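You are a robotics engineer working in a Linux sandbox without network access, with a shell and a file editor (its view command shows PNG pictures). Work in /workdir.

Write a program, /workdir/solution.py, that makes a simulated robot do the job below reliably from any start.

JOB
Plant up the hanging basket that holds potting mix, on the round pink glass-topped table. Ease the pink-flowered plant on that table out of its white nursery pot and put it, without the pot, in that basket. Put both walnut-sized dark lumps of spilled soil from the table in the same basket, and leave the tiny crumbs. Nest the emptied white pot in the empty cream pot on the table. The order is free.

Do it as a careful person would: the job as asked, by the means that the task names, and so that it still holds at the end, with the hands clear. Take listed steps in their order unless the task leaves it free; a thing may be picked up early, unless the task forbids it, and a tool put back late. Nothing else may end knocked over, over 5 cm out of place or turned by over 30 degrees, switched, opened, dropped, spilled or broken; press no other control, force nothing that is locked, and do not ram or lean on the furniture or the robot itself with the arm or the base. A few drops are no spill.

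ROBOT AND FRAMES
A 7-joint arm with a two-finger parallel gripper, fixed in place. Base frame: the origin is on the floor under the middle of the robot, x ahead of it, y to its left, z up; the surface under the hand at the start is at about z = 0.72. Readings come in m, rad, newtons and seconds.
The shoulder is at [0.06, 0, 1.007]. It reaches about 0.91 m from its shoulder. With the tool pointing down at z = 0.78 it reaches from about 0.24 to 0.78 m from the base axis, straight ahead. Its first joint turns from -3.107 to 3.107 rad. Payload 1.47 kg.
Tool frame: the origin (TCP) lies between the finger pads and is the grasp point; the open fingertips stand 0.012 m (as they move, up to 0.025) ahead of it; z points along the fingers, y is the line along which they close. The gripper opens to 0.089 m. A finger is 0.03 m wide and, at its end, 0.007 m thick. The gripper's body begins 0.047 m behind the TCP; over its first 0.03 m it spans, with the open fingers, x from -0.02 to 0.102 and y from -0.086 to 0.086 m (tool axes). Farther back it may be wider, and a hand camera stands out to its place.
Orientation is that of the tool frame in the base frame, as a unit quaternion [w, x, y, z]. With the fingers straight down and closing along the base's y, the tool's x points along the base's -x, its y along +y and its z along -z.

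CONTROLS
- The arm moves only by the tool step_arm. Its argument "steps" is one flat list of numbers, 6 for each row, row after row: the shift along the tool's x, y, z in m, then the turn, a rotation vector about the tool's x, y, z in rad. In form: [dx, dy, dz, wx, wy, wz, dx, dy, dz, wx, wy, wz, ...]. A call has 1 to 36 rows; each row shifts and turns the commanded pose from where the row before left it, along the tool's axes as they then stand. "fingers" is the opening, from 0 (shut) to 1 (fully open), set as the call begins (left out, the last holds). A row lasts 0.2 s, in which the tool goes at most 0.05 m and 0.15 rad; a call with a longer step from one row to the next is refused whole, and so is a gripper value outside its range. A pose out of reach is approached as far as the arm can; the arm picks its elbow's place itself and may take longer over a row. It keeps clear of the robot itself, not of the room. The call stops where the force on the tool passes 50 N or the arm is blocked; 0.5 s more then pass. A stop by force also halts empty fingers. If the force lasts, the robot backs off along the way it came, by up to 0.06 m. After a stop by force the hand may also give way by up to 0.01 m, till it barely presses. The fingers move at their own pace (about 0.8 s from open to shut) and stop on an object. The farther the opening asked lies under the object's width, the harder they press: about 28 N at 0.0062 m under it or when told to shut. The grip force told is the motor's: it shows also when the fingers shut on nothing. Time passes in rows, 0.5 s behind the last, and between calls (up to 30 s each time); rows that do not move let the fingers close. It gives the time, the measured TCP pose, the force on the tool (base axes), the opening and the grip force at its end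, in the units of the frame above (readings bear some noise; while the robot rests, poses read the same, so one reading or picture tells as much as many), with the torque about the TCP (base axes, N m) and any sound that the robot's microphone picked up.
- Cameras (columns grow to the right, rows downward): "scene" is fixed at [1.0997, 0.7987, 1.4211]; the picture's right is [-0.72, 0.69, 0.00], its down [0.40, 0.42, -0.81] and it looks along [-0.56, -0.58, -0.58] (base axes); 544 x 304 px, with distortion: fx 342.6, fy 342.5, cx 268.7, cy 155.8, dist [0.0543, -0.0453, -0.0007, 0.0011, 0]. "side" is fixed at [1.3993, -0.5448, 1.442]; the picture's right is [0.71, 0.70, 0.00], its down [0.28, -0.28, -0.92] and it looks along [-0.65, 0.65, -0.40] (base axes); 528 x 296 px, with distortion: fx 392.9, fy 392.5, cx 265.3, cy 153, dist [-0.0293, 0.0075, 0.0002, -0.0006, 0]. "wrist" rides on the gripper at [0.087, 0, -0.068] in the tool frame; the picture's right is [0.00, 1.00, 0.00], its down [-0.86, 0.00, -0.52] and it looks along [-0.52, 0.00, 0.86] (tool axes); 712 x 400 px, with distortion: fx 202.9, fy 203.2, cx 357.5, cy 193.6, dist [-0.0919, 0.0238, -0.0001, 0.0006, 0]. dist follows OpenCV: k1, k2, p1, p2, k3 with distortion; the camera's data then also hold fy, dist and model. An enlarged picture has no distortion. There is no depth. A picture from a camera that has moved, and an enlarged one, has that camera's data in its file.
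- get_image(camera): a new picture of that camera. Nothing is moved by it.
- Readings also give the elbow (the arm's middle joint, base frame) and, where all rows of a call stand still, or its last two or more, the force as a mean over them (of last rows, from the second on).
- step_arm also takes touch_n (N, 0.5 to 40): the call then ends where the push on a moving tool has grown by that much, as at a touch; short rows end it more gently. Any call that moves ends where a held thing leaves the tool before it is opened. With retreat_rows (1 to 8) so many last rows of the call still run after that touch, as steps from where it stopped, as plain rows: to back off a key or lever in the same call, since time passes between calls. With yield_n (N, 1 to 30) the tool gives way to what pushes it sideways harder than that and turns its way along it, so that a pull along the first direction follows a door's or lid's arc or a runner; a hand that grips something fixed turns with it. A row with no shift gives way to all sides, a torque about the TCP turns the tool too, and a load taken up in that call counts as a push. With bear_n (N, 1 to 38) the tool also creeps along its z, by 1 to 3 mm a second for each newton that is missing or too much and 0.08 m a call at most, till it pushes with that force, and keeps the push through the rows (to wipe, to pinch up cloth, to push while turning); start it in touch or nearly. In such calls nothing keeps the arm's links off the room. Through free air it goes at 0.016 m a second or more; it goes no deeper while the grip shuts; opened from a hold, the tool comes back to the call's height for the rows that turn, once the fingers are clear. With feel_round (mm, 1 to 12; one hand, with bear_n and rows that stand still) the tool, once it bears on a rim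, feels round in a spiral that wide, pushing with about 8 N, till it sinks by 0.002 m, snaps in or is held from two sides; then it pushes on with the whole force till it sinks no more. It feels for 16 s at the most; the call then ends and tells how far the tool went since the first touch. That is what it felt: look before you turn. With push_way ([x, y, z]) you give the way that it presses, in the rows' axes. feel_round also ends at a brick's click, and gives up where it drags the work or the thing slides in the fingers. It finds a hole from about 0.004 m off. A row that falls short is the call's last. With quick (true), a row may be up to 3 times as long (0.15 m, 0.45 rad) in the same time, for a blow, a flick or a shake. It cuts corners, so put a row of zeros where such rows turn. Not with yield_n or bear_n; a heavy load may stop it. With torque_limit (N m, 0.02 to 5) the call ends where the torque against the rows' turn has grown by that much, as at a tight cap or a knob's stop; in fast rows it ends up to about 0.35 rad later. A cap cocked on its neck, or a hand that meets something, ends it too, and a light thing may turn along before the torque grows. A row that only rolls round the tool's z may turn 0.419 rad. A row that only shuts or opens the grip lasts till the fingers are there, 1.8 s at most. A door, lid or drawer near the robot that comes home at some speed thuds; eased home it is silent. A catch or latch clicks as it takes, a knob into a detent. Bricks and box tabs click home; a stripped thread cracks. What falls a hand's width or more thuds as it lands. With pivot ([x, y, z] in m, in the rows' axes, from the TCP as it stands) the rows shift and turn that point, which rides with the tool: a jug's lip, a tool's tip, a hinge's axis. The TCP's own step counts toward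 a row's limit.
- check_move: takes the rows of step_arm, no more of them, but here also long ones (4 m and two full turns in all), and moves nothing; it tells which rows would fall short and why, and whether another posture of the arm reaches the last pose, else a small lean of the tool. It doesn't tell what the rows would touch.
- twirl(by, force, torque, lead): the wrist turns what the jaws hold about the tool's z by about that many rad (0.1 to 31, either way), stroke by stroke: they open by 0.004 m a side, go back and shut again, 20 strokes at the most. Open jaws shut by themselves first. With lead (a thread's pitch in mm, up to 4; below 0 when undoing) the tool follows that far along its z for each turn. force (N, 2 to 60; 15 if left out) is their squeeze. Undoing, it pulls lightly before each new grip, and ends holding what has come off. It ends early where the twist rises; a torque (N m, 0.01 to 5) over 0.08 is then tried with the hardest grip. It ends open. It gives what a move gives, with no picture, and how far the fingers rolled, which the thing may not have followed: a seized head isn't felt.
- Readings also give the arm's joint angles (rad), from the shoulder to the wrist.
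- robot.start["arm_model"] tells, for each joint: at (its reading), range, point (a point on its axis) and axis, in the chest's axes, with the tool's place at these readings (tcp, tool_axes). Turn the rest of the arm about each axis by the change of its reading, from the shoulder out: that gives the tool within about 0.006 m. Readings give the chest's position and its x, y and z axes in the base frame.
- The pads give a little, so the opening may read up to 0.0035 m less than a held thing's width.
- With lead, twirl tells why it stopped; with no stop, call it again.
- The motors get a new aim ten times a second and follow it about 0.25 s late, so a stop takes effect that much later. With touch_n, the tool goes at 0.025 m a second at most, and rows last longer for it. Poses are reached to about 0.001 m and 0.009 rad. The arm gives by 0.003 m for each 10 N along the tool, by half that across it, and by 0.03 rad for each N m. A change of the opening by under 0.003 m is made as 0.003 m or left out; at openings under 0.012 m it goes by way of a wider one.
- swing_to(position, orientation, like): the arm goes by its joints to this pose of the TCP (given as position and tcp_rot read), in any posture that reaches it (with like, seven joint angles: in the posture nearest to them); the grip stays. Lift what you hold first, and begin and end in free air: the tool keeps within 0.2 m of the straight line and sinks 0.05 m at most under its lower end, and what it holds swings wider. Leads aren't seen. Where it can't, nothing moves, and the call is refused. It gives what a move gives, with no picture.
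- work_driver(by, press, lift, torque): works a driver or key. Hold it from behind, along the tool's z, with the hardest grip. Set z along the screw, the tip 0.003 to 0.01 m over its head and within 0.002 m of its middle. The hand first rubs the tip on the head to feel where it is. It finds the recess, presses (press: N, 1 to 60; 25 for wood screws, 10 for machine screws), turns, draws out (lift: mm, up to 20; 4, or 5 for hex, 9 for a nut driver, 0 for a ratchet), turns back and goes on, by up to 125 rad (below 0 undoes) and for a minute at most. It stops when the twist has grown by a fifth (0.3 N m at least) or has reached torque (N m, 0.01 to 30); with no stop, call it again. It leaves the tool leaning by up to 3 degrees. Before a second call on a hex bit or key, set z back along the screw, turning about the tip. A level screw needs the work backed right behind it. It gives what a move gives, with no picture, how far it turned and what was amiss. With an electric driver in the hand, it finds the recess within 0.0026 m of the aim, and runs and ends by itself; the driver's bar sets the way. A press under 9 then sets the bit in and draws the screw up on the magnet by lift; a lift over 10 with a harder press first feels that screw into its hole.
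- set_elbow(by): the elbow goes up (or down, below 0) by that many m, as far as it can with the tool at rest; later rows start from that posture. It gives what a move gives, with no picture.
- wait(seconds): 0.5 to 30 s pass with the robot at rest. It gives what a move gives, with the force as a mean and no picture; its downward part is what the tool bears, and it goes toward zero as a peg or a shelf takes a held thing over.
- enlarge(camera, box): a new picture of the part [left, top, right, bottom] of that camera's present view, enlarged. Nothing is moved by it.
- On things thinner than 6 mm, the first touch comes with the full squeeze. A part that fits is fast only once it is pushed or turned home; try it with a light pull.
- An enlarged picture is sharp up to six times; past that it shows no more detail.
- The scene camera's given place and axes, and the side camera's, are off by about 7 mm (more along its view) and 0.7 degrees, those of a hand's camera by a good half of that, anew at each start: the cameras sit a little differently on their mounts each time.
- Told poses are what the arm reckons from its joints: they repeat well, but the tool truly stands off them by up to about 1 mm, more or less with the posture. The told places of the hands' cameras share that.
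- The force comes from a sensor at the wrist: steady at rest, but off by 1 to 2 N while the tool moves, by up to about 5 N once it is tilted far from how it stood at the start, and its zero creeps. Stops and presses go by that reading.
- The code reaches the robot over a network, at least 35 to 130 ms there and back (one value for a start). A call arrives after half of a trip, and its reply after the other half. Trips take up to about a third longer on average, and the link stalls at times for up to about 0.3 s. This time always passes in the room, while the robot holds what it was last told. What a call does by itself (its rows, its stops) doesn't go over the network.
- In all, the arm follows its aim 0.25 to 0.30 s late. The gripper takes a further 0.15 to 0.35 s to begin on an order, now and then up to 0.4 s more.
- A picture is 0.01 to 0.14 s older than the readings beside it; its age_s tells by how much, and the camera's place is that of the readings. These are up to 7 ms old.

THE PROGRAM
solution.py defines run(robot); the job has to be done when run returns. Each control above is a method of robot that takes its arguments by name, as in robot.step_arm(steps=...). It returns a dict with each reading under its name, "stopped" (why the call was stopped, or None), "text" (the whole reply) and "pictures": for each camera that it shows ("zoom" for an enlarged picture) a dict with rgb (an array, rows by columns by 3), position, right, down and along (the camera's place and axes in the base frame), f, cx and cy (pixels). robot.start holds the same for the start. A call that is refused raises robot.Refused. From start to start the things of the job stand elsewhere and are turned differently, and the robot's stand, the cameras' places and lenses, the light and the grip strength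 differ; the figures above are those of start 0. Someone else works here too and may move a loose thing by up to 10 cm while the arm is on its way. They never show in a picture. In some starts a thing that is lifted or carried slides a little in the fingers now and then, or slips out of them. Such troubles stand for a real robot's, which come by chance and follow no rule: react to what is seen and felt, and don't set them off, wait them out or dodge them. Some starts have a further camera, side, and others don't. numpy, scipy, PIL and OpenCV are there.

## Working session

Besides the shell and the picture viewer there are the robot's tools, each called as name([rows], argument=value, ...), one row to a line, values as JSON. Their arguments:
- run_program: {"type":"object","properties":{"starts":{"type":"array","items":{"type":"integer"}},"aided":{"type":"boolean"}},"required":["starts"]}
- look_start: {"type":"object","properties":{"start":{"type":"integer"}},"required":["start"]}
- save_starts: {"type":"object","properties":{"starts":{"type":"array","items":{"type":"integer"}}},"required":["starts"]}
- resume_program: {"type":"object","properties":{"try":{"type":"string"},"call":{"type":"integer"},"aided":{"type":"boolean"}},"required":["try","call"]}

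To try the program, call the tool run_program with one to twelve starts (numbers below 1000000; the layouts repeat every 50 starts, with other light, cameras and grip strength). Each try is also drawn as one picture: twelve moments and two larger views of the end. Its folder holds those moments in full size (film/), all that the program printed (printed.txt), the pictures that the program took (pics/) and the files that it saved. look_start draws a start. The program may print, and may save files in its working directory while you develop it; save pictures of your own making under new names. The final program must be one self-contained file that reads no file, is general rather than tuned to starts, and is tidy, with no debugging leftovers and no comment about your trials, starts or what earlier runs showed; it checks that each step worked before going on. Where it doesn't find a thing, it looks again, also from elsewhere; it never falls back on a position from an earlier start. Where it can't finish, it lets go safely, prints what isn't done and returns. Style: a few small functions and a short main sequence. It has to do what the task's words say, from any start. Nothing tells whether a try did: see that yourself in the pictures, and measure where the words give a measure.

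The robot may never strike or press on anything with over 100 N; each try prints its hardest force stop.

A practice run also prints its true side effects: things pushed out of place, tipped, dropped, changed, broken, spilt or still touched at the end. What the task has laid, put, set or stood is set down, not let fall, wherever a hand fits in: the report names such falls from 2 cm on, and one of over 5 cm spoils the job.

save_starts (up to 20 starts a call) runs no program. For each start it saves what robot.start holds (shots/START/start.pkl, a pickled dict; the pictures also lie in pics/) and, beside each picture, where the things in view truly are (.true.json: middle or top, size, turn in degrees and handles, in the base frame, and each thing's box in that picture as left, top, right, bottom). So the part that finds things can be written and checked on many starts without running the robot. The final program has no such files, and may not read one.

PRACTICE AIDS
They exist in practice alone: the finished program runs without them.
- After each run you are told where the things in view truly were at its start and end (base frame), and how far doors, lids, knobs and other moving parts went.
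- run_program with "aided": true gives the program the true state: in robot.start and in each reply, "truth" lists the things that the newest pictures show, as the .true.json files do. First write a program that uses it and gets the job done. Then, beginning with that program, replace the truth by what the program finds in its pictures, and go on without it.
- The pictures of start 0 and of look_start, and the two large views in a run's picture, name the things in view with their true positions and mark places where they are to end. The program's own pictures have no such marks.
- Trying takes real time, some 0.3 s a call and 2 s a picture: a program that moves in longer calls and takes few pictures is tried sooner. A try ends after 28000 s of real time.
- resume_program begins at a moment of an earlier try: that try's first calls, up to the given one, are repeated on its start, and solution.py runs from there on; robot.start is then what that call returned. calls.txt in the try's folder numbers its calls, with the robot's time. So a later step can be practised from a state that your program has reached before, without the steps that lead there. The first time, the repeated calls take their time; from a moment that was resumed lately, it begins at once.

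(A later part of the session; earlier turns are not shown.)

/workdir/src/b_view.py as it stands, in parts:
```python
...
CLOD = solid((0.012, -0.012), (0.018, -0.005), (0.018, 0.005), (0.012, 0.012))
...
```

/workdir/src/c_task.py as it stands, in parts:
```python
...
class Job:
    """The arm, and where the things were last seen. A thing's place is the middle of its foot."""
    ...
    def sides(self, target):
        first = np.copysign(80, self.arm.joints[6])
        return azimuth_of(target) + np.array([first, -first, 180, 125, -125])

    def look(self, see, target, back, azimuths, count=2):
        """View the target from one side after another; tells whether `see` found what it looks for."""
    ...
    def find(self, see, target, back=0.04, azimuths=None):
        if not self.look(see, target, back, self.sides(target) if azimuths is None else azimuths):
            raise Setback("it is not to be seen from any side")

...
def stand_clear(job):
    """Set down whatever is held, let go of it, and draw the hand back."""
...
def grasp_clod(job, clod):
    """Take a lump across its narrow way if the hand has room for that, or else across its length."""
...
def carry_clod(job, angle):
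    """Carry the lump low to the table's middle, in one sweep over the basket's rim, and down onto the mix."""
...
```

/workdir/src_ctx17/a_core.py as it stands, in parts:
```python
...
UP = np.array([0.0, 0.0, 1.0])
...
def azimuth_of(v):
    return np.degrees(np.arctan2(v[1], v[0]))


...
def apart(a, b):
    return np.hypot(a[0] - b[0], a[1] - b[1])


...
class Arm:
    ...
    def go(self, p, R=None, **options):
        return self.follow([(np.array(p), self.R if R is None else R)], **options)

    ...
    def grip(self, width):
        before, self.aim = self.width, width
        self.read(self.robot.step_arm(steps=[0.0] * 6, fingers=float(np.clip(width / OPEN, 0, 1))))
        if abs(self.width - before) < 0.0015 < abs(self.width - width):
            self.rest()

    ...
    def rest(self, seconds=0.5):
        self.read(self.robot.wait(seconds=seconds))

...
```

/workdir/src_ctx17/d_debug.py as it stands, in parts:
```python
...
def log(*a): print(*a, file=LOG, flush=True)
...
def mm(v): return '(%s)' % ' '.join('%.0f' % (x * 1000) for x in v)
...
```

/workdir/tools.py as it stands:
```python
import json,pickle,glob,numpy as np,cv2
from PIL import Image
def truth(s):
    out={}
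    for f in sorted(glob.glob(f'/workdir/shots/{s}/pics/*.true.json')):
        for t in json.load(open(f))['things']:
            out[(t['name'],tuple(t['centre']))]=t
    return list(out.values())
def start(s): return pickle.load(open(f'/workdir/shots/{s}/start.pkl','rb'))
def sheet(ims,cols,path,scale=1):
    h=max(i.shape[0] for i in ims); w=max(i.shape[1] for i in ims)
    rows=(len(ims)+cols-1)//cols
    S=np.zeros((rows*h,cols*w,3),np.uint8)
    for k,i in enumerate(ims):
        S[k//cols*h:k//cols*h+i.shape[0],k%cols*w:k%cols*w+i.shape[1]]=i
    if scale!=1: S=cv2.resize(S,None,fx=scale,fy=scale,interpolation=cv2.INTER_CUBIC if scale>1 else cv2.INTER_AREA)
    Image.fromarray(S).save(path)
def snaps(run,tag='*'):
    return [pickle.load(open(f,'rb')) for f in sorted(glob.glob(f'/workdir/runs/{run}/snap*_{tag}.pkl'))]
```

```bash
cd /workdir && for d in runs/133_start93 runs/133_start98 runs/133_start104 runs/127_start83 runs/133_start99 runs/127_start78; do echo "== $d"; grep -v "^way\|^SEE gap\|^PHASE stand" $d/log.txt | grep -B5 "slipped out" | grep -v "^--" | sed 's/ j [-0-9. ]*  */ /; s/F[-0-9]*,[-0-9]*,//; s/PRINT.*//' | cut -c1-120; done; grep -c "left the" runs/1[23][0-9]_*/log.txt | grep -v ":0" | sed 's/runs.//; s/.log.txt//' | paste -sd' '
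```

```text
== runs/133_start93
SEE g37.9:42.0/8
PHASE carry_clod
102 (494 96 818) 0 w37.7/0 in row 10: the held thing left the t cl49(570 98 733 t147 y-43)
103 (494 96 818) 0 w37.7/0 
104 (494 96 818) 0 w52.5/0 

== runs/133_start98
SEE g34.2:36.7/7
PHASE carry_clod
50 (605 177 792) 0 w33.5/0 in row 10: the held thing left the t cl49(657 94 733 t144 y141) cr(711 130 781 t0 y-44)
51 (605 177 792) 0 w33.5/0 
52 (605 177 792) 0 w48.8/0 

SEE g29.8:32.0/6
PHASE carry_clod
108 (528 111 781) -0 w29.3/0 in row 6: the held thing left the to cl41(510 119 732 t0 y18)
109 (528 112 781) -0 w29.3/0 
110 (528 112 781) -0 w45.2/0 

== runs/133_start104
SEE g34.2:37.7/9
PHASE carry_clod
50 (550 185 796) -0 w34.4/0 in row 15: the held thing left the t cl49(608 155 734 t150 y170)
51 (550 185 795) -0 w34.4/0 
52 (550 185 795) -0 w49.6/0 

== runs/127_start83
PHASE carry_clod
50 (608 27 755) 0 w45.1/13 cl49(606 24 742 t1 y-42)
51 (576 57 861) 1 w40.3/0 in row 5: the held thing left the to cl49(788 -230 38 t103 y141) heard=thud
52 (576 57 861) 0 w40.3/0 cl49(293 -562 16 t150 y-60)
53 (576 57 861) 0 w55.0/0 cl49(288 -554 12 t142 y-55)

SEE g32.8:34.9/4
PHASE carry_clod
77 (471 106 754) 1 w32.6/0 in row 1: the held thing left the to
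78 (471 106 754) 1 w32.6/0 
79 (471 106 754) 1 w48.0/0 

== runs/133_start99
186 get_image sh[-14, -11]
SEE truehold h72 dip 14.6 side 0.4
187 (379 106 878) -0 w79.1/0 in row 15: the held thing left the t pl(382 167 771 t67 y-17)
188 (379 106 878) -1 w79.1/0 heard=thud
189 (379 106 878) -0 w88.8/0 

== runs/127_start78
201 get_image sh[-13]
SEE truehold h71 dip 15.3 side 0.3
202 (432 157 876) -1 w79.2/0 in row 15: the held thing left the t pl(437 199 771 t68 y-16) sh[-15]
203 (432 157 876) -1 w79.2/0 sh[-15]
204 (432 157 876) -1 w88.8/0 sh[-15]

121_start62:2 121_start66:4 121_start70:1 123_start70:1 123_start72:1 127_start78:1 127_start83:2 132_start90:1 133_start104:1 133_start93:1 133_start98:2 133_start99:1 134_start100:1 134_start103:1 134_start104:5 134_start97:1 134_start98:1 139_start124:1
```

```bash
cd /workdir && cat > src/p20.py <<'E'
def probe(robot):
    arm = Arm(robot); p0 = arm.p.copy(); R = arm.R.copy()
    def state():
        t = min((t for t in robot.last['truth'] if t['name'] == 'soil clod'), key=lambda t: apart(t['centre'], arm.p))
        return 'z%.1f w%.1f/%.1f Fz%.1f c%s t%d y%d' % (1000 * arm.p[2], arm.width * 1000, arm.squeeze, arm.force[2], mm(arm.R.T @ (np.array(t['centre']) - arm.p)), t['tilt'], t['yaw'])
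    log('W pitch %.0f az %.0f' % (np.degrees(np.arccos(-R[2, 2])), azimuth_of(-R[:, 0])), np.round(R[:, 2], 2))
    log('W', state()); arm.rest(); log('W', state()); arm.rest(1); log('W', state())
    try:
        arm.go(arm.p + 0.006 * UP); log('W up', state())
        arm.go(arm.p - 0.03 * R[:, 2], step=0.02); log('W back', state())
    except Setback as e: log('W', e, state())
E
./b.sh a_core.py b_view.py c_task.py d_debug.py p20.py
```

```text
(no output)
```

resume_program(try="137_start124", call=79, aided=true)

```text
start 124: the program ran to its end; ended at 147 s after 6 calls; force stops 0; side effects: none; picture: runs/140_start124/film.png
truly, at the start (base frame, m): pink calibrachoa plant middle [0.413, 0.158, 0.776], turned -45.0 degrees; planted hanging basket middle [0.679, 0.379, 0.798], turned -35.0 degrees; soil clod middle [0.48, 0.051, 0.736], turned 13.0 degrees; soil clod middle [0.549, 0.109, 0.732], turned 15.0 degrees; pink calibrachoa nursery pot middle [0.413, 0.158, 0.781], turned -165.0 degrees; spare nursery pot middle [0.707, 0.057, 0.781], turned -45.0 degrees; plant food jar lid middle [0.395, 0.393, 0.88], turned -39.0 degrees; plant label middle [0.417, 0.373, 0.89], turned 51.0 degrees; pink calibrachoa shoots middle [0.412, 0.221, 0.901], turned to 0.2 degrees (shut 0.0, open -50.0); pink calibrachoa shoots middle [0.343, 0.166, 0.874], turned to 0.2 degrees (shut 0.0, open -50.0); plant food jar middle [0.395, 0.393, 0.803], turned -39.0 degrees; pink calibrachoa shoots middle [0.474, 0.154, 0.904], turned to 0.1 degrees (shut 0.0, open -50.0); pink calibrachoa shoots middle [0.419, 0.096, 0.896], turned to 0.1 degrees (shut 0.0, open -50.0)
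truly, at the end (base frame, m): pink calibrachoa plant middle [0.413, 0.158, 0.776], turned -45.0 degrees; planted hanging basket middle [0.679, 0.379, 0.798], turned -35.0 degrees; soil clod middle [0.492, 0.029, 0.736], turned 45.0 degrees; soil clod middle [0.603, 0.414, 0.793], turned -24.0 degrees; pink calibrachoa nursery pot middle [0.413, 0.158, 0.781], turned -165.0 degrees; spare nursery pot middle [0.707, 0.057, 0.781], turned -45.0 degrees; pink calibrachoa shoots middle [0.419, 0.096, 0.896], turned to 0.1 degrees (shut 0.0, open -50.0); pink calibrachoa shoots middle [0.474, 0.154, 0.904], turned to 0.1 degrees (shut 0.0, open -50.0); pink calibrachoa shoots middle [0.343, 0.166, 0.874], turned to 0.2 degrees (shut 0.0, open -50.0); pink calibrachoa shoots middle [0.412, 0.221, 0.901], turned to 0.2 degrees (shut 0.0, open -50.0); basket hanger cord middle [0.498, 0.391, 0.723]; plant food jar middle [0.395, 0.393, 0.803], turned -39.0 degrees; plant label middle [0.417, 0.373, 0.89], turned 51.0 degrees; plant food jar lid middle [0.395, 0.393, 0.88], turned -39.0 degrees
truly, parts that move: pink calibrachoa shoots turns from 0 (shut) to -50 (open) degrees: 0.2 at the start, 0.2 to 0.2 on the way, 0.2 at the end; pink calibrachoa shoots turns from 0 (shut) to -50 (open) degrees: 0.2 at the start, 0.2 to 0.2 on the way, 0.2 at the end; pink calibrachoa shoots turns from 0 (shut) to -50 (open) degrees: 0.1 at the start, 0.1 to 0.1 on the way, 0.1 at the end; pink calibrachoa shoots turns from 0 (shut) to -50 (open) degrees: 0.1 at the start, 0.1 to 0.1 on the way, 0.1 at the end
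```

```bash
cd /workdir; cat runs/140_*/log.txt | cut -c1-140
```

```text
START None []
W pitch 32 az 112 [-0.19  0.49 -0.85]
W z750.1 w44.4/11.6 Fz0.5 c(5 1 13) t0 y12
1 (486 50 750) F0,-1,1 w44.0/9 j 0.0 -0.1 0.6  pl(413 158 776 t0 y-45) bk(679 379 798 t0 y-35) cl49(484 52 736 t1 y12) cl41(603 414 793 t13 
W z750.2 w44.0/8.7 Fz0.6 c(5 1 13) t1 y12
2 (486 50 750) F0,-0,1 w44.0/9 j 0.0 -0.1 0.6 
W z750.2 w44.0/9.3 Fz0.6 c(5 1 13) t1 y12
3 (485 50 756) F1,-0,0 w44.0/9 j 0.0 -0.1 0.6  cl49(484 52 742 t0 y12)
W up z756.3 w44.0/8.7 Fz0.0 c(6 1 13) t0 y12
4 (491 35 782) F1,-0,0 w41.2/0 j 0.0 -0.1 0.6 in row 2: the held thing left the to cl49(492 29 736 t0 y45)
5 (491 36 782) F1,-0,0 w41.2/0 j 0.0 -0.1 0.6 
6 (491 36 782) F1,-0,0 w88.8/0 j 0.0 -0.1 0.6 
W it slipped out of the fingers z781.5 w88.8/0.1 Fz0.2 c(30 1 35) t0 y45
```

```bash
cd /workdir && cat > src/p21.py <<'E'
def probe(robot):
    job = Job(robot); arm = job.arm
    job.find(job.see_table, job.table, 0.15); job.look(job.see_mounting, job.pots["cream"], 0.04, job.sides(job.pots["cream"]), 3); job.look(job.see_clods, job.table, 0.15, job.sides(job.table))
    def lump():
        return min((t for t in robot.last['truth'] if t['name'] == 'soil clod'), key=lambda t: np.linalg.norm(t['centre'] - arm.p))
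    def state(p0):
        t = lump(); return 'dz%.1f w%.1f/%.1f Fz%.1f c%s t%d y%d' % (1000 * (arm.p[2] - p0[2]), arm.width * 1000, arm.squeeze, arm.force[2], mm(arm.R.T @ (np.array(t['centre']) - arm.p)), t['tilt'], t['yaw'])
    Arm.holds = lambda a: np.linalg.norm(lump()['centre'] - a.p) < 0.03
    def trials(arm, width):
        p0, R = arm.p - 0.001 * UP, arm.R.copy(); log('W CLOD est %.1f pitch %.0f' % (width * 1000, np.degrees(np.arccos(-R[2, 2]))), lump()['size'])
        arm.grip(width + 0.0045)
        for w in np.arange(width + 0.0025, width - 0.0075, -0.001):
            arm.grip(w + 0.0035); arm.go(p0 + 0.022 * UP, R); arm.grip(w); w0 = arm.width
            hit = arm.go(p0, R, step=0.001, touch_n=7); arm.rest()
            log('W %.1f(%.1f)' % (w * 1000, w0 * 1000), 'HIT' * bool(hit), state(p0))
            if arm.squeeze > 1.5 or hit and arm.p[2] > p0[2] + 0.003: break
        return True
    globals()['close_on_clod'] = trials
    fo = Arm.follow
    def fo2(a, poses, *x, **k):
        r = fo(a, poses, *x, **k)
        if sys._getframe(1).f_code.co_name == 'carry_clod': log('W   carry', state(a.p))
        return r
    Arm.follow = fo2
    for k, clod in enumerate(list(job.clods)[:2]):
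        job.clods = [c for c in job.clods if c is not clod]
        try: grasp_clod(job, clod); carry_clod(job, 98 + 36 * k)
        except Setback as e: log('PRINT', e); stand_clear(job)
E
./b.sh a_core.py b_view.py c_task.py d_debug.py p21.py
```

```text
(no output)
```

run_program(starts=[124,120,94,98], aided=true)

```text
start 124: the program ran to its end; ended at 176 s after 91 calls; force stops 0; side effects: none; picture: runs/141_start124/film.png
truly, at the start (base frame, m): pink calibrachoa plant middle [0.413, 0.158, 0.776], turned -45.0 degrees; planted hanging basket middle [0.679, 0.379, 0.798], turned -35.0 degrees; soil clod middle [0.48, 0.051, 0.736], turned 13.0 degrees; soil clod middle [0.549, 0.109, 0.732], turned 15.0 degrees; pink calibrachoa nursery pot middle [0.413, 0.158, 0.781], turned -165.0 degrees; spare nursery pot middle [0.707, 0.057, 0.781], turned -45.0 degrees; plant food jar lid middle [0.395, 0.393, 0.88], turned -39.0 degrees; plant label middle [0.417, 0.373, 0.89], turned 51.0 degrees; pink calibrachoa shoots middle [0.412, 0.221, 0.901], turned to 0.2 degrees (shut 0.0, open -50.0); pink calibrachoa shoots middle [0.343, 0.166, 0.874], turned to 0.2 degrees (shut 0.0, open -50.0); plant food jar middle [0.395, 0.393, 0.803], turned -39.0 degrees; pink calibrachoa shoots middle [0.474, 0.154, 0.904], turned to 0.1 degrees (shut 0.0, open -50.0); pink calibrachoa shoots middle [0.419, 0.096, 0.896], turned to 0.1 degrees (shut 0.0, open -50.0)
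truly, at the end (base frame, m): pink calibrachoa plant middle [0.409, 0.158, 0.776], turned -45.0 degrees; planted hanging basket middle [0.679, 0.379, 0.798], turned -35.0 degrees; soil clod middle [0.62, 0.376, 0.768], turned -27.0 degrees; soil clod middle [0.544, 0.113, 0.732], turned 19.0 degrees; pink calibrachoa nursery pot middle [0.409, 0.158, 0.781], turned -165.0 degrees; spare nursery pot middle [0.707, 0.057, 0.781], turned -45.0 degrees; plant label middle [0.417, 0.373, 0.89], turned 51.0 degrees; plant food jar lid middle [0.395, 0.393, 0.88], turned -39.0 degrees; pink calibrachoa shoots middle [0.407, 0.221, 0.901], turned to 0.2 degrees (shut 0.0, open -50.0); pink calibrachoa shoots middle [0.468, 0.154, 0.904], turned to -0.3 degrees (shut 0.0, open -50.0); plant food jar middle [0.395, 0.393, 0.803], turned -39.0 degrees; basket hanger cord middle [0.498, 0.391, 0.723]; pink calibrachoa shoots middle [0.414, 0.097, 0.896], turned to 0.1 degrees (shut 0.0, open -50.0); basket hanger hook middle [0.481, 0.474, 0.723], turned 15.0 degrees; pink calibrachoa shoots middle [0.338, 0.167, 0.874], turned to 0.2 degrees (shut 0.0, open -50.0)
truly, parts that move: pink calibrachoa shoots turns from 0 (shut) to -50 (open) degrees: 0.2 at the start, 0.2 to 0.2 on the way, 0.2 at the end; pink calibrachoa shoots turns from 0 (shut) to -50 (open) degrees: 0.2 at the start, 0.2 to 0.2 on the way, 0.2 at the end; pink calibrachoa shoots turns from 0 (shut) to -50 (open) degrees: 0.1 at the start, 0.1 to 0.1 on the way, 0.1 at the end; pink calibrachoa shoots turns from 0 (shut) to -50 (open) degrees: 0.1 at the start, 0.1 to 0.1 on the way, 0.1 at the end; pink calibrachoa shoots turns from 0 (shut) to -50 (open) degrees: -0.3 at the start, -0.3 to -0.3 on the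 way, -0.3 at the end; pink calibrachoa shoots turns from 0 (shut) to -50 (open) degrees: 0.1 at the start, 0.1 to 0.1 on the way, 0.1 at the end; pink calibrachoa shoots turns from 0 (shut) to -50 (open) degrees: 0.2 at the start, 0.2 to 0.2 on the way, 0.2 at the end; pink calibrachoa shoots turns from 0 (shut) to -50 (open) degrees: 0.2 at the start, 0.2 to 0.2 on the way, 0.2 at the end

start 120: the program ran to its end; ended at 291 s after 148 calls; force stops 0; side effects: none; picture: runs/141_start120/film.png
truly, at the start (base frame, m): pink calibrachoa plant middle [0.413, 0.229, 0.776], turned -45.0 degrees; planted hanging basket middle [0.679, 0.45, 0.798], turned -35.0 degrees; soil clod middle [0.54, 0.186, 0.736], turned -125.0 degrees; soil clod middle [0.521, 0.062, 0.732], turned 43.0 degrees; pink calibrachoa nursery pot middle [0.413, 0.229, 0.781], turned -165.0 degrees; spare nursery pot middle [0.707, 0.128, 0.781], turned -45.0 degrees; pink calibrachoa shoots middle [0.473, 0.225, 0.904], turned to 0.1 degrees (shut 0.0, open -50.0); pink calibrachoa shoots middle [0.411, 0.292, 0.901], turned to 0.2 degrees (shut 0.0, open -50.0); pink calibrachoa shoots middle [0.419, 0.167, 0.896], turned to 0.1 degrees (shut 0.0, open -50.0); pink calibrachoa shoots middle [0.343, 0.237, 0.874], turned to 0.2 degrees (shut 0.0, open -50.0); plant label middle [0.417, 0.444, 0.89], turned 51.0 degrees; plant food jar lid middle [0.395, 0.464, 0.88], turned -39.0 degrees; plant food jar middle [0.395, 0.464, 0.803], turned -39.0 degrees; soil crumb middle [0.339, 0.375, 0.724], turned -45.0 degrees; basket hanger cord middle [0.498, 0.462, 0.723]
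truly, at the end (base frame, m): pink calibrachoa plant middle [0.413, 0.229, 0.776], turned -45.0 degrees; planted hanging basket middle [0.679, 0.45, 0.798], turned -35.0 degrees; soil clod middle [0.602, 0.481, 0.798], turned 53.0 degrees; soil clod middle [0.564, 0.1, 0.735], turned -96.0 degrees; pink calibrachoa nursery pot middle [0.413, 0.229, 0.781], turned -165.0 degrees; spare nursery pot middle [0.707, 0.128, 0.781], turned -45.0 degrees; plant label middle [0.417, 0.444, 0.89], turned 51.0 degrees; plant food jar lid middle [0.395, 0.464, 0.88], turned -39.0 degrees; pink calibrachoa shoots middle [0.411, 0.292, 0.901], turned to 0.2 degrees (shut 0.0, open -50.0); pink calibrachoa shoots middle [0.473, 0.225, 0.904], turned to 0.1 degrees (shut 0.0, open -50.0); plant food jar middle [0.395, 0.464, 0.803], turned -39.0 degrees; basket hanger cord middle [0.498, 0.462, 0.723]; pink calibrachoa shoots middle [0.419, 0.167, 0.896], turned to 0.1 degrees (shut 0.0, open -50.0); pink calibrachoa shoots middle [0.343, 0.237, 0.874], turned to 0.2 degrees (shut 0.0, open -50.0)
truly, parts that move: pink calibrachoa shoots turns from 0 (shut) to -50 (open) degrees: 0.1 at the start, 0.1 to 0.1 on the way, 0.1 at the end; pink calibrachoa shoots turns from 0 (shut) to -50 (open) degrees: 0.2 at the start, 0.2 to 0.2 on the way, 0.2 at the end; pink calibrachoa shoots turns from 0 (shut) to -50 (open) degrees: 0.1 at the start, 0.1 to 0.1 on the way, 0.1 at the end; pink calibrachoa shoots turns from 0 (shut) to -50 (open) degrees: 0.2 at the start, 0.2 to 0.2 on the way, 0.2 at the end

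start 94: the program ran to its end; ended at 158 s after 80 calls; force stops 0; side effects: spare pot was pushed out of place; picture: runs/141_start94/film.png
truly, at the start (base frame, m): pink calibrachoa plant middle [0.413, 0.158, 0.776], turned -45.0 degrees; planted hanging basket middle [0.679, 0.379, 0.798], turned -35.0 degrees; soil clod middle [0.513, 0.042, 0.736], turned -7.0 degrees; soil clod middle [0.567, 0.1, 0.732], turned 144.0 degrees; pink calibrachoa nursery pot middle [0.413, 0.158, 0.781], turned -165.0 degrees; spare nursery pot middle [0.707, 0.057, 0.781], turned -45.0 degrees; pink calibrachoa shoots middle [0.419, 0.096, 0.896], turned to 0.1 degrees (shut 0.0, open -50.0); pink calibrachoa shoots middle [0.473, 0.154, 0.904], turned to 0.1 degrees (shut 0.0, open -50.0); pink calibrachoa shoots middle [0.343, 0.167, 0.874], turned to 0.2 degrees (shut 0.0, open -50.0); pink calibrachoa shoots middle [0.412, 0.221, 0.901], turned to 0.2 degrees (shut 0.0, open -50.0)
truly, at the end (base frame, m): pink calibrachoa plant middle [0.413, 0.158, 0.776], turned -45.0 degrees; planted hanging basket middle [0.679, 0.379, 0.798], turned -35.0 degrees; soil clod middle [0.511, 0.044, 0.736], turned -11.0 degrees; soil clod middle [0.567, 0.1, 0.732], turned 144.0 degrees; pink calibrachoa nursery pot middle [0.413, 0.158, 0.781], turned -165.0 degrees; spare nursery pot middle [0.723, 0.147, 0.781], turned -84.0 degrees; plant label middle [0.417, 0.374, 0.89], turned 51.0 degrees; plant food jar lid middle [0.395, 0.393, 0.88], turned -39.0 degrees; pink calibrachoa shoots middle [0.412, 0.221, 0.901], turned to 0.2 degrees (shut 0.0, open -50.0); pink calibrachoa shoots middle [0.473, 0.154, 0.904], turned to 0.1 degrees (shut 0.0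, open -50.0); plant food jar middle [0.395, 0.393, 0.803], turned -39.0 degrees; basket hanger cord middle [0.498, 0.392, 0.723]; pink calibrachoa shoots middle [0.419, 0.096, 0.896], turned to 0.1 degrees (shut 0.0, open -50.0); basket hanger hook middle [0.481, 0.474, 0.723], turned 15.0 degrees; pink calibrachoa shoots middle [0.343, 0.167, 0.874], turned to 0.2 degrees (shut 0.0, open -50.0)
truly, parts that move: pink calibrachoa shoots turns from 0 (shut) to -50 (open) degrees: 0.1 at the start, 0.1 to 0.1 on the way, 0.1 at the end; pink calibrachoa shoots turns from 0 (shut) to -50 (open) degrees: 0.1 at the start, 0.1 to 0.1 on the way, 0.1 at the end; pink calibrachoa shoots turns from 0 (shut) to -50 (open) degrees: 0.2 at the start, 0.2 to 0.2 on the way, 0.2 at the end; pink calibrachoa shoots turns from 0 (shut) to -50 (open) degrees: 0.2 at the start, 0.2 to 0.2 on the way, 0.2 at the end

start 98: the program ran to its end; ended at 211 s after 115 calls; force stops 0; side effects: none; picture: runs/141_start98/film.png
truly, at the start (base frame, m): pink calibrachoa plant middle [0.413, 0.229, 0.776], turned -45.0 degrees; planted hanging basket middle [0.679, 0.45, 0.798], turned -35.0 degrees; soil clod middle [0.6, 0.069, 0.736], turned -61.0 degrees; soil clod middle [0.526, 0.127, 0.732], turned 30.0 degrees; pink calibrachoa nursery pot middle [0.413, 0.229, 0.781], turned -165.0 degrees; spare nursery pot middle [0.707, 0.128, 0.781], turned -45.0 degrees; pink calibrachoa shoots middle [0.419, 0.167, 0.896], turned to 0.1 degrees (shut 0.0, open -50.0); pink calibrachoa shoots middle [0.473, 0.225, 0.904], turned to 0.1 degrees (shut 0.0, open -50.0); pink calibrachoa shoots middle [0.343, 0.237, 0.874], turned to 0.2 degrees (shut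 0.0, open -50.0); pink calibrachoa shoots middle [0.411, 0.292, 0.901], turned to 0.2 degrees (shut 0.0, open -50.0); plant label middle [0.417, 0.444, 0.89], turned 51.0 degrees; plant food jar lid middle [0.395, 0.464, 0.88], turned -39.0 degrees
truly, at the end (base frame, m): pink calibrachoa plant middle [0.413, 0.229, 0.776], turned -45.0 degrees; planted hanging basket middle [0.679, 0.45, 0.798], turned -35.0 degrees; soil clod middle [0.56, 0.114, 0.736], turned -58.0 degrees; soil clod middle [0.515, 0.122, 0.732], turned 31.0 degrees; pink calibrachoa nursery pot middle [0.413, 0.229, 0.781], turned -165.0 degrees; spare nursery pot middle [0.707, 0.128, 0.781], turned -45.0 degrees; pink calibrachoa shoots middle [0.473, 0.225, 0.904], turned to 0.1 degrees (shut 0.0, open -50.0); pink calibrachoa shoots middle [0.419, 0.167, 0.896], turned to 0.1 degrees (shut 0.0, open -50.0); pink calibrachoa shoots middle [0.411, 0.292, 0.901], turned to 0.2 degrees (shut 0.0, open -50.0); pink calibrachoa shoots middle [0.343, 0.237, 0.874], turned to 0.2 degrees (shut 0.0, open -50.0); plant label middle [0.417, 0.444, 0.89], turned 51.0 degrees; plant food jar lid middle [0.395, 0.464, 0.88], turned -39.0 degrees
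truly, parts that move: pink calibrachoa shoots turns from 0 (shut) to -50 (open) degrees: 0.1 at the start, 0.1 to 0.1 on the way, 0.1 at the end; pink calibrachoa shoots turns from 0 (shut) to -50 (open) degrees: 0.1 at the start, 0.1 to 0.1 on the way, 0.1 at the end; pink calibrachoa shoots turns from 0 (shut) to -50 (open) degrees: 0.2 at the start, 0.2 to 0.2 on the way, 0.2 at the end; pink calibrachoa shoots turns from 0 (shut) to -50 (open) degrees: 0.2 at the start, 0.2 to 0.2 on the way, 0.2 at the end
```

```bash
cd /workdir; for d in runs/141_*; do echo "== $d"; grep -h "^W \|^PRINT\|^EXC\|left the" $d/log.txt | cut -c1-120; done
```

```text
== runs/141_start120
W CLOD est 37.7 pitch 56 [0.049, 0.04, 0.032]
W 40.2(42.0)  dz0.9 w42.0/0.1 Fz0.7 c(-5 -0 13) t0 y-124
W 39.2(38.9)  dz0.8 w39.1/0.2 Fz3.2 c(-4 0 14) t0 y-121
W 38.2(38.0)  dz1.4 w38.9/1.0 Fz1.3 c(-4 0 14) t0 y-121
W 37.2(37.1)  dz0.9 w38.3/1.4 Fz3.2 c(-4 0 14) t0 y-121
W 36.2(37.7)  dz1.1 w37.7/3.6 Fz1.1 c(-4 0 14) t0 y-121
W   carry dz0.0 w37.7/2.6 Fz-0.1 c(-5 1 15) t59 y179
W   carry dz0.0 w37.7/3.0 Fz-0.6 c(-4 1 16) t59 y125
W CLOD est 36.7 pitch 8 [0.041, 0.039, 0.025]
W 39.2(38.3)  dz-0.6 w38.3/0.0 Fz0.5 c(4 -0 14) t0 y43
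W 38.2(38.3)  dz-0.2 w38.3/0.1 Fz-0.1 c(4 0 15) t0 y43
W 37.2(37.7)  dz0.0 w38.0/0.6 Fz0.7 c(2 1 15) t0 y43
W 36.2(36.0)  dz-0.3 w36.0/0.1 Fz0.3 c(-52 -12 19) t119 y-96
W 35.2(34.8)  dz0.0 w34.8/0.0 Fz0.0 c(-52 -12 20) t119 y-96
W 34.2(33.9)  dz-0.4 w33.9/0.2 Fz1.7 c(-53 -12 19) t119 y-96
W 33.2(32.8)  dz0.0 w32.8/0.0 Fz0.2 c(-53 -12 19) t119 y-96
W 32.2(31.9)  dz-0.1 w31.9/0.0 Fz0.4 c(-52 -11 19) t119 y-96
W 31.2(30.7)  dz0.1 w30.7/0.0 Fz2.0 c(-53 -12 20) t119 y-96
W 30.2(29.9)  dz0.0 w29.9/0.0 Fz2.2 c(-55 -12 20) t119 y-96
W 29.2(28.7)  dz0.0 w29.3/0.7 Fz2.8 c(-52 -12 20) t119 y-96
W   carry dz0.0 w28.7/0.0 Fz0.1 c(14 19 57) t119 y-96
W   carry dz0.0 w28.7/0.1 Fz-0.6 c(9 -54 85) t99 y54
PRINT the fingers are empty
== runs/141_start124
W CLOD est 45.0 pitch 32 [0.049, 0.04, 0.032]
W 47.5(46.8)  dz0.6 w47.2/1.1 Fz0.9 c(5 1 13) t0 y11
W 46.5(46.0)  dz0.7 w46.8/1.3 Fz1.8 c(5 1 13) t0 y11
W 45.5(45.6)  dz1.5 w46.4/2.8 Fz2.7 c(5 1 14) t0 y11
W   carry dz0.0 w46.4/2.6 Fz-0.4 c(5 1 14) t32 y12
57 (596 415 879) F1,0,-0 w44.8/0 j 0.7 -0.1 1.2 in row 12: the held thing left the t cl49(619 375 771 t118 y-25)
PRINT it slipped out of the fingers
W CLOD est 36.3 pitch 24 [0.041, 0.039, 0.025]
W 38.8(38.0)  dz-0.2 w38.4/1.0 Fz0.0 c(0 1 18) t0 y15
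W 37.8(38.0)  dz0.7 w38.4/0.0 Fz0.1 c(0 0 19) t0 y16
W 36.8(36.4)  dz0.6 w37.2/1.6 Fz3.0 c(-1 -0 19) t0 y18
W   carry dz0.0 w36.0/0.0 Fz-0.4 c(1 -0 134) t0 y19
W   carry dz0.0 w36.0/0.0 Fz-0.4 c(35 -9 112) t121 y-27
PRINT the fingers are empty
== runs/141_start94
PRINT something is in the hand's way
W CLOD est 37.7 pitch 16 [0.049, 0.04, 0.032]
W 40.2(42.1)  dz0.7 w42.1/0.0 Fz0.0 c(-1 1 14) t0 y-8
W 39.2(38.6)  dz0.7 w39.4/0.2 Fz0.3 c(-2 0 15) t1 y-10
W 38.2(37.8)  dz1.4 w38.2/0.3 Fz0.9 c(-2 -0 15) t3 y-10
W 37.2(37.1)  dz1.8 w37.4/0.8 Fz1.9 c(-2 1 16) t3 y-11
W 36.2(35.5) HIT dz3.6 w36.7/1.8 Fz0.6 c(-3 2 18) t3 y-11
W   carry dz0.0 w35.5/0.0 Fz0.0 c(-3 57 63) t0 y144
W   carry dz0.0 w35.5/0.2 Fz-1.0 c(-22 260 146) t0 y144
PRINT the fingers are empty
== runs/141_start98
W CLOD est 36.5 pitch 32 [0.041, 0.039, 0.025]
W 39.0(38.0)  dz0.0 w38.0/0.1 Fz0.2 c(-1 0 21) t0 y30
W 38.0(38.0)  dz0.3 w38.0/0.1 Fz0.4 c(1 -1 20) t0 y30
W 37.0(36.7)  dz0.2 w36.7/0.0 Fz0.1 c(1 -1 20) t0 y30
W 36.0(36.0)  dz0.4 w36.0/0.3 Fz0.9 c(0 -1 20) t0 y32
W 35.0(35.2)  dz0.7 w35.2/0.3 Fz0.8 c(-0 -1 21) t0 y32
W 34.0(34.0)  dz1.3 w34.5/1.3 Fz1.2 c(-1 -1 22) t0 y32
W 33.0(33.3)  dz1.4 w33.5/1.1 Fz1.6 c(-2 -2 23) t0 y33
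W 32.0(32.5)  dz1.4 w32.8/0.5 Fz2.9 c(-2 -2 23) t0 y33
W 31.0(31.2)  dz1.9 w31.5/0.3 Fz0.7 c(-5 -1 25) t0 y32
W 30.0(30.5)  dz1.4 w30.7/0.5 Fz1.8 c(-6 -2 26) t0 y32
W 29.0(28.8)  dz0.6 w29.3/1.1 Fz2.7 c(-11 -2 28) t0 y30
W   carry dz0.0 w28.8/0.1 Fz-0.3 c(-7 -1 141) t0 y31
W   carry dz0.0 w28.8/0.1 Fz-0.1 c(5 383 107) t0 y31
PRINT the fingers are empty
PRINT the lump is no longer there
```

```bash
cd /workdir; grep -n "cr(\|PRINT\|PHASE\|gap" runs/141_start94/log.txt | cut -c1-170 | tail -22; grep -B8 "in the hand" runs/141_start94/log.txt | cut -c1-150; cat mv.py | head -20; python3 mv.py 2>/dev/null | tail -30 | cut -c1-150
```

```text
2:1 (611 86 1070) F-0,0,0 w88.9/0 j 0.2 -0.0 1.5  pl(413 158 776 t0 y-45) bk(679 379 798 t0 y-35) cl49(513 42 736 t0 y-7) cl41(567 100 732 t0 y144) pot(413 158 781 t0 y-1
30:PHASE grasp_clod
35:SEE gap 4 grasp_clod
38:36 (580 84 815) F-0,-0,-0 w62.0/0 j 0.0 0.0 0.8 in row 9: the force on the tool chan cr(688 103 781 t0 y-46)
41:PRINT something is in the hand's way
42:PHASE stand_clear
43:PHASE grasp_clod
48:SEE gap 0 grasp_clod
88:PHASE carry_clod
89:SEE gap -1 carry_clod
90:way gap 12 carry_clod
91:78 (615 131 795) F-0,0,0 w35.5/0 j 0.3 -0.1 1.1  cl49(511 44 736 t0 y-11) cr(723 147 781 t0 y-84)
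95:PRINT the fingers are empty
96:PHASE stand_clear
31 (596 18 1070) F0,0,0 w88.9/0 j 0.0 0.0 -1.9 
SEE cl41 41x45 a3
SEE gap 4 grasp_clod
34 (604 56 1070) F-0,0,-0 w88.9/0 j 0.1 0.0 1.0 
35 (605 55 1071) F-0,0,0 w62.0/0 j 0.1 0.0 1.0 
36 (580 84 815) F-0,-0,-0 w62.0/0 j 0.0 0.0 0.8 in row 9: the force on the tool chan cr(688 103 781 t0 y-46)
37 (580 84 815) F0,0,-0 w55.0/0 j 0.0 0.0 0.8 
38 (606 54 1070) F-0,0,-0 w55.0/0 j 0.1 -0.0 1.0 
PRINT something is in the hand's way
import glob,re,sys,numpy as np
for d in sorted(glob.glob('runs/'+(sys.argv[1] if len(sys.argv)>1 else '[01][089]*')+'*')):
    try: L=open(d+'/log.txt').read().split('\n')
    except: continue
    pos={}; phase=''; out=[]; k=0; last=None
    for l in L:
        if l.startswith('PHASE'): phase=l[6:]; k+=1
        m=re.match(r'\d+ \((-?\d+) (-?\d+) (\d+)\).* w([\d.]+)/(\d+)',l)
        if m: last=(np.array(m.groups()[:3],float),int(m.group(5)),float(m.group(4)))
        for n,x,y,z in re.findall(r'(\w+)\((-?\d+) (-?\d+) (-?\d+) t',l):
            p=np.array([x,y,z],float)
            if n in pos and last and np.linalg.norm((p-pos[n])[:2])>18 and abs(p[2]-pos[n][2])<3 and (last[1]<2 or last[2]<1) and phase in('','grasp_clod','grasp_potted','pinch_pot','grasp_ball','carry_clod','stand_pot'):
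                out.append('%s#%d call %s %s by %.0f hand %.0f'%(phase,k,l.split()[0],n,np.linalg.norm(p-pos[n]),np.linalg.norm(last[0]-pos[n])))
            pos[n]=p
    if out: print(d[5:],out[:3])
090_start14 ['grasp_clod#3 call 61 cl49 by 67 hand 74']
090_start15 ['grasp_potted#6 call 130 pl by 39 hand 42', 'grasp_potted#6 call 130 pot by 38 hand 43', 'grasp_potted#6 call 131 pl by 37 hand 45']
090_start16 ['carry_clod#2 call 33 cl41 by 24 hand 48']
090_start17 ['grasp_clod#1 call 27 cl41 by 52 hand 60']
091_start14 ['grasp_clod#1 call 27 cl41 by 57 hand 18']
091_start15 ['carry_clod#10 call 106 cr by 26 hand 207']
097_start21 ['grasp_clod#1 call 28 cl49 by 20 hand 14']
097_start3 ['grasp_clod#1 call 28 cl49 by 33 hand 13']
097_start4 ['grasp_clod#2 call 42 cl49 by 40 hand 13']
101_start14 ['#0 call 147 pl by 50 hand 253', '#0 call 147 pot by 48 hand 254']
102_start23 ['grasp_potted#21 call 186 cl49 by 38 hand 85']
102_start27 ['grasp_clod#1 call 24 cl41 by 57 hand 77']
103_start31 ['grasp_potted#5 call 103 pot by 20 hand 26']
103_start35 ['grasp_clod#1 call 24 cl41 by 35 hand 75']
103_start37 ['grasp_clod#3 call 122 cr by 98 hand 116']
104_start38 ['grasp_clod#3 call 54 cl49 by 59 hand 72', 'grasp_clod#3 call 55 cl49 by 38 hand 64']
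106_start44 ['#0 call 17 pl by 18 hand 83']
```

```bash
cd /workdir && tail -32 runs/137_start120/calls.txt | awk '{printf "%s:%s%s ", $1,$2,substr($4,1,2)}'; echo; tail -48 runs/137_start121/calls.txt | awk '{printf "%s:%s%s ", $1,$2,substr($4,1,2)}'; echo; ls runs/137_start120/pics | grep wrist.png | tail -7; python3 - <<'E'
from tools import *
import glob
ims=[]
for s in (120,121):
    ws=sorted(glob.glob('runs/137_start%d/pics/*wrist.png'%s))[-4:]
    ims+=[np.array(Image.open(w).convert('RGB').resize((400,225))) for w in ws]
sheet(ims,4,'v/p.png',1)
E
```

```text
211:387.0ge 212:390.4st 213:391.5wa 214:393.1st 215:395.3st 216:398.3st 217:400.8st 218:403.2st 219:405.4st 220:407.9st 221:410.4st 222:412.8st 223:415.2st 224:417.7st 225:420.5st 226:422.9st 227:425.0st 228:427.6st 229:435.4st 230:438.8st 231:440.4sw 232:441.2st 233:442.3wa 234:442.4ge 235:446.9sw 236:447.7st 237:448.8wa 238:448.9ge 239:451.8sw 240:452.8st 241:453.9wa 242:454.0ge 
180:317.2st 181:318.3wa 182:318.4ge 183:323.9sw 184:324.7st 185:325.8wa 186:325.9ge 187:333.2sw 188:335.6st 189:336.7wa 190:336.8ge 191:343.6st 192:345.6st 193:346.7wa 194:346.8ge 195:350.5st 196:355.8st 197:356.9wa 198:356.9ge 199:359.5st 200:360.6wa 201:361.8st 202:364.1st 203:366.3st 204:368.8st 205:372.1st 206:374.3st 207:376.6st 208:379.0st 209:381.4st 210:383.6st 211:385.9st 212:388.4st 213:390.9st 214:393.4st 215:395.9st 216:397.9st 217:400.3st 218:408.2st 219:411.4st 220:413.0sw 221:413.9st 222:415.0wa 223:415.0ge 224:419.5sw 225:420.4st 226:421.5wa 227:421.6ge 
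235_wrist.png
239_wrist.png
244_wrist.png
248_wrist.png
274_wrist.png
278_wrist.png
282_wrist.png
```

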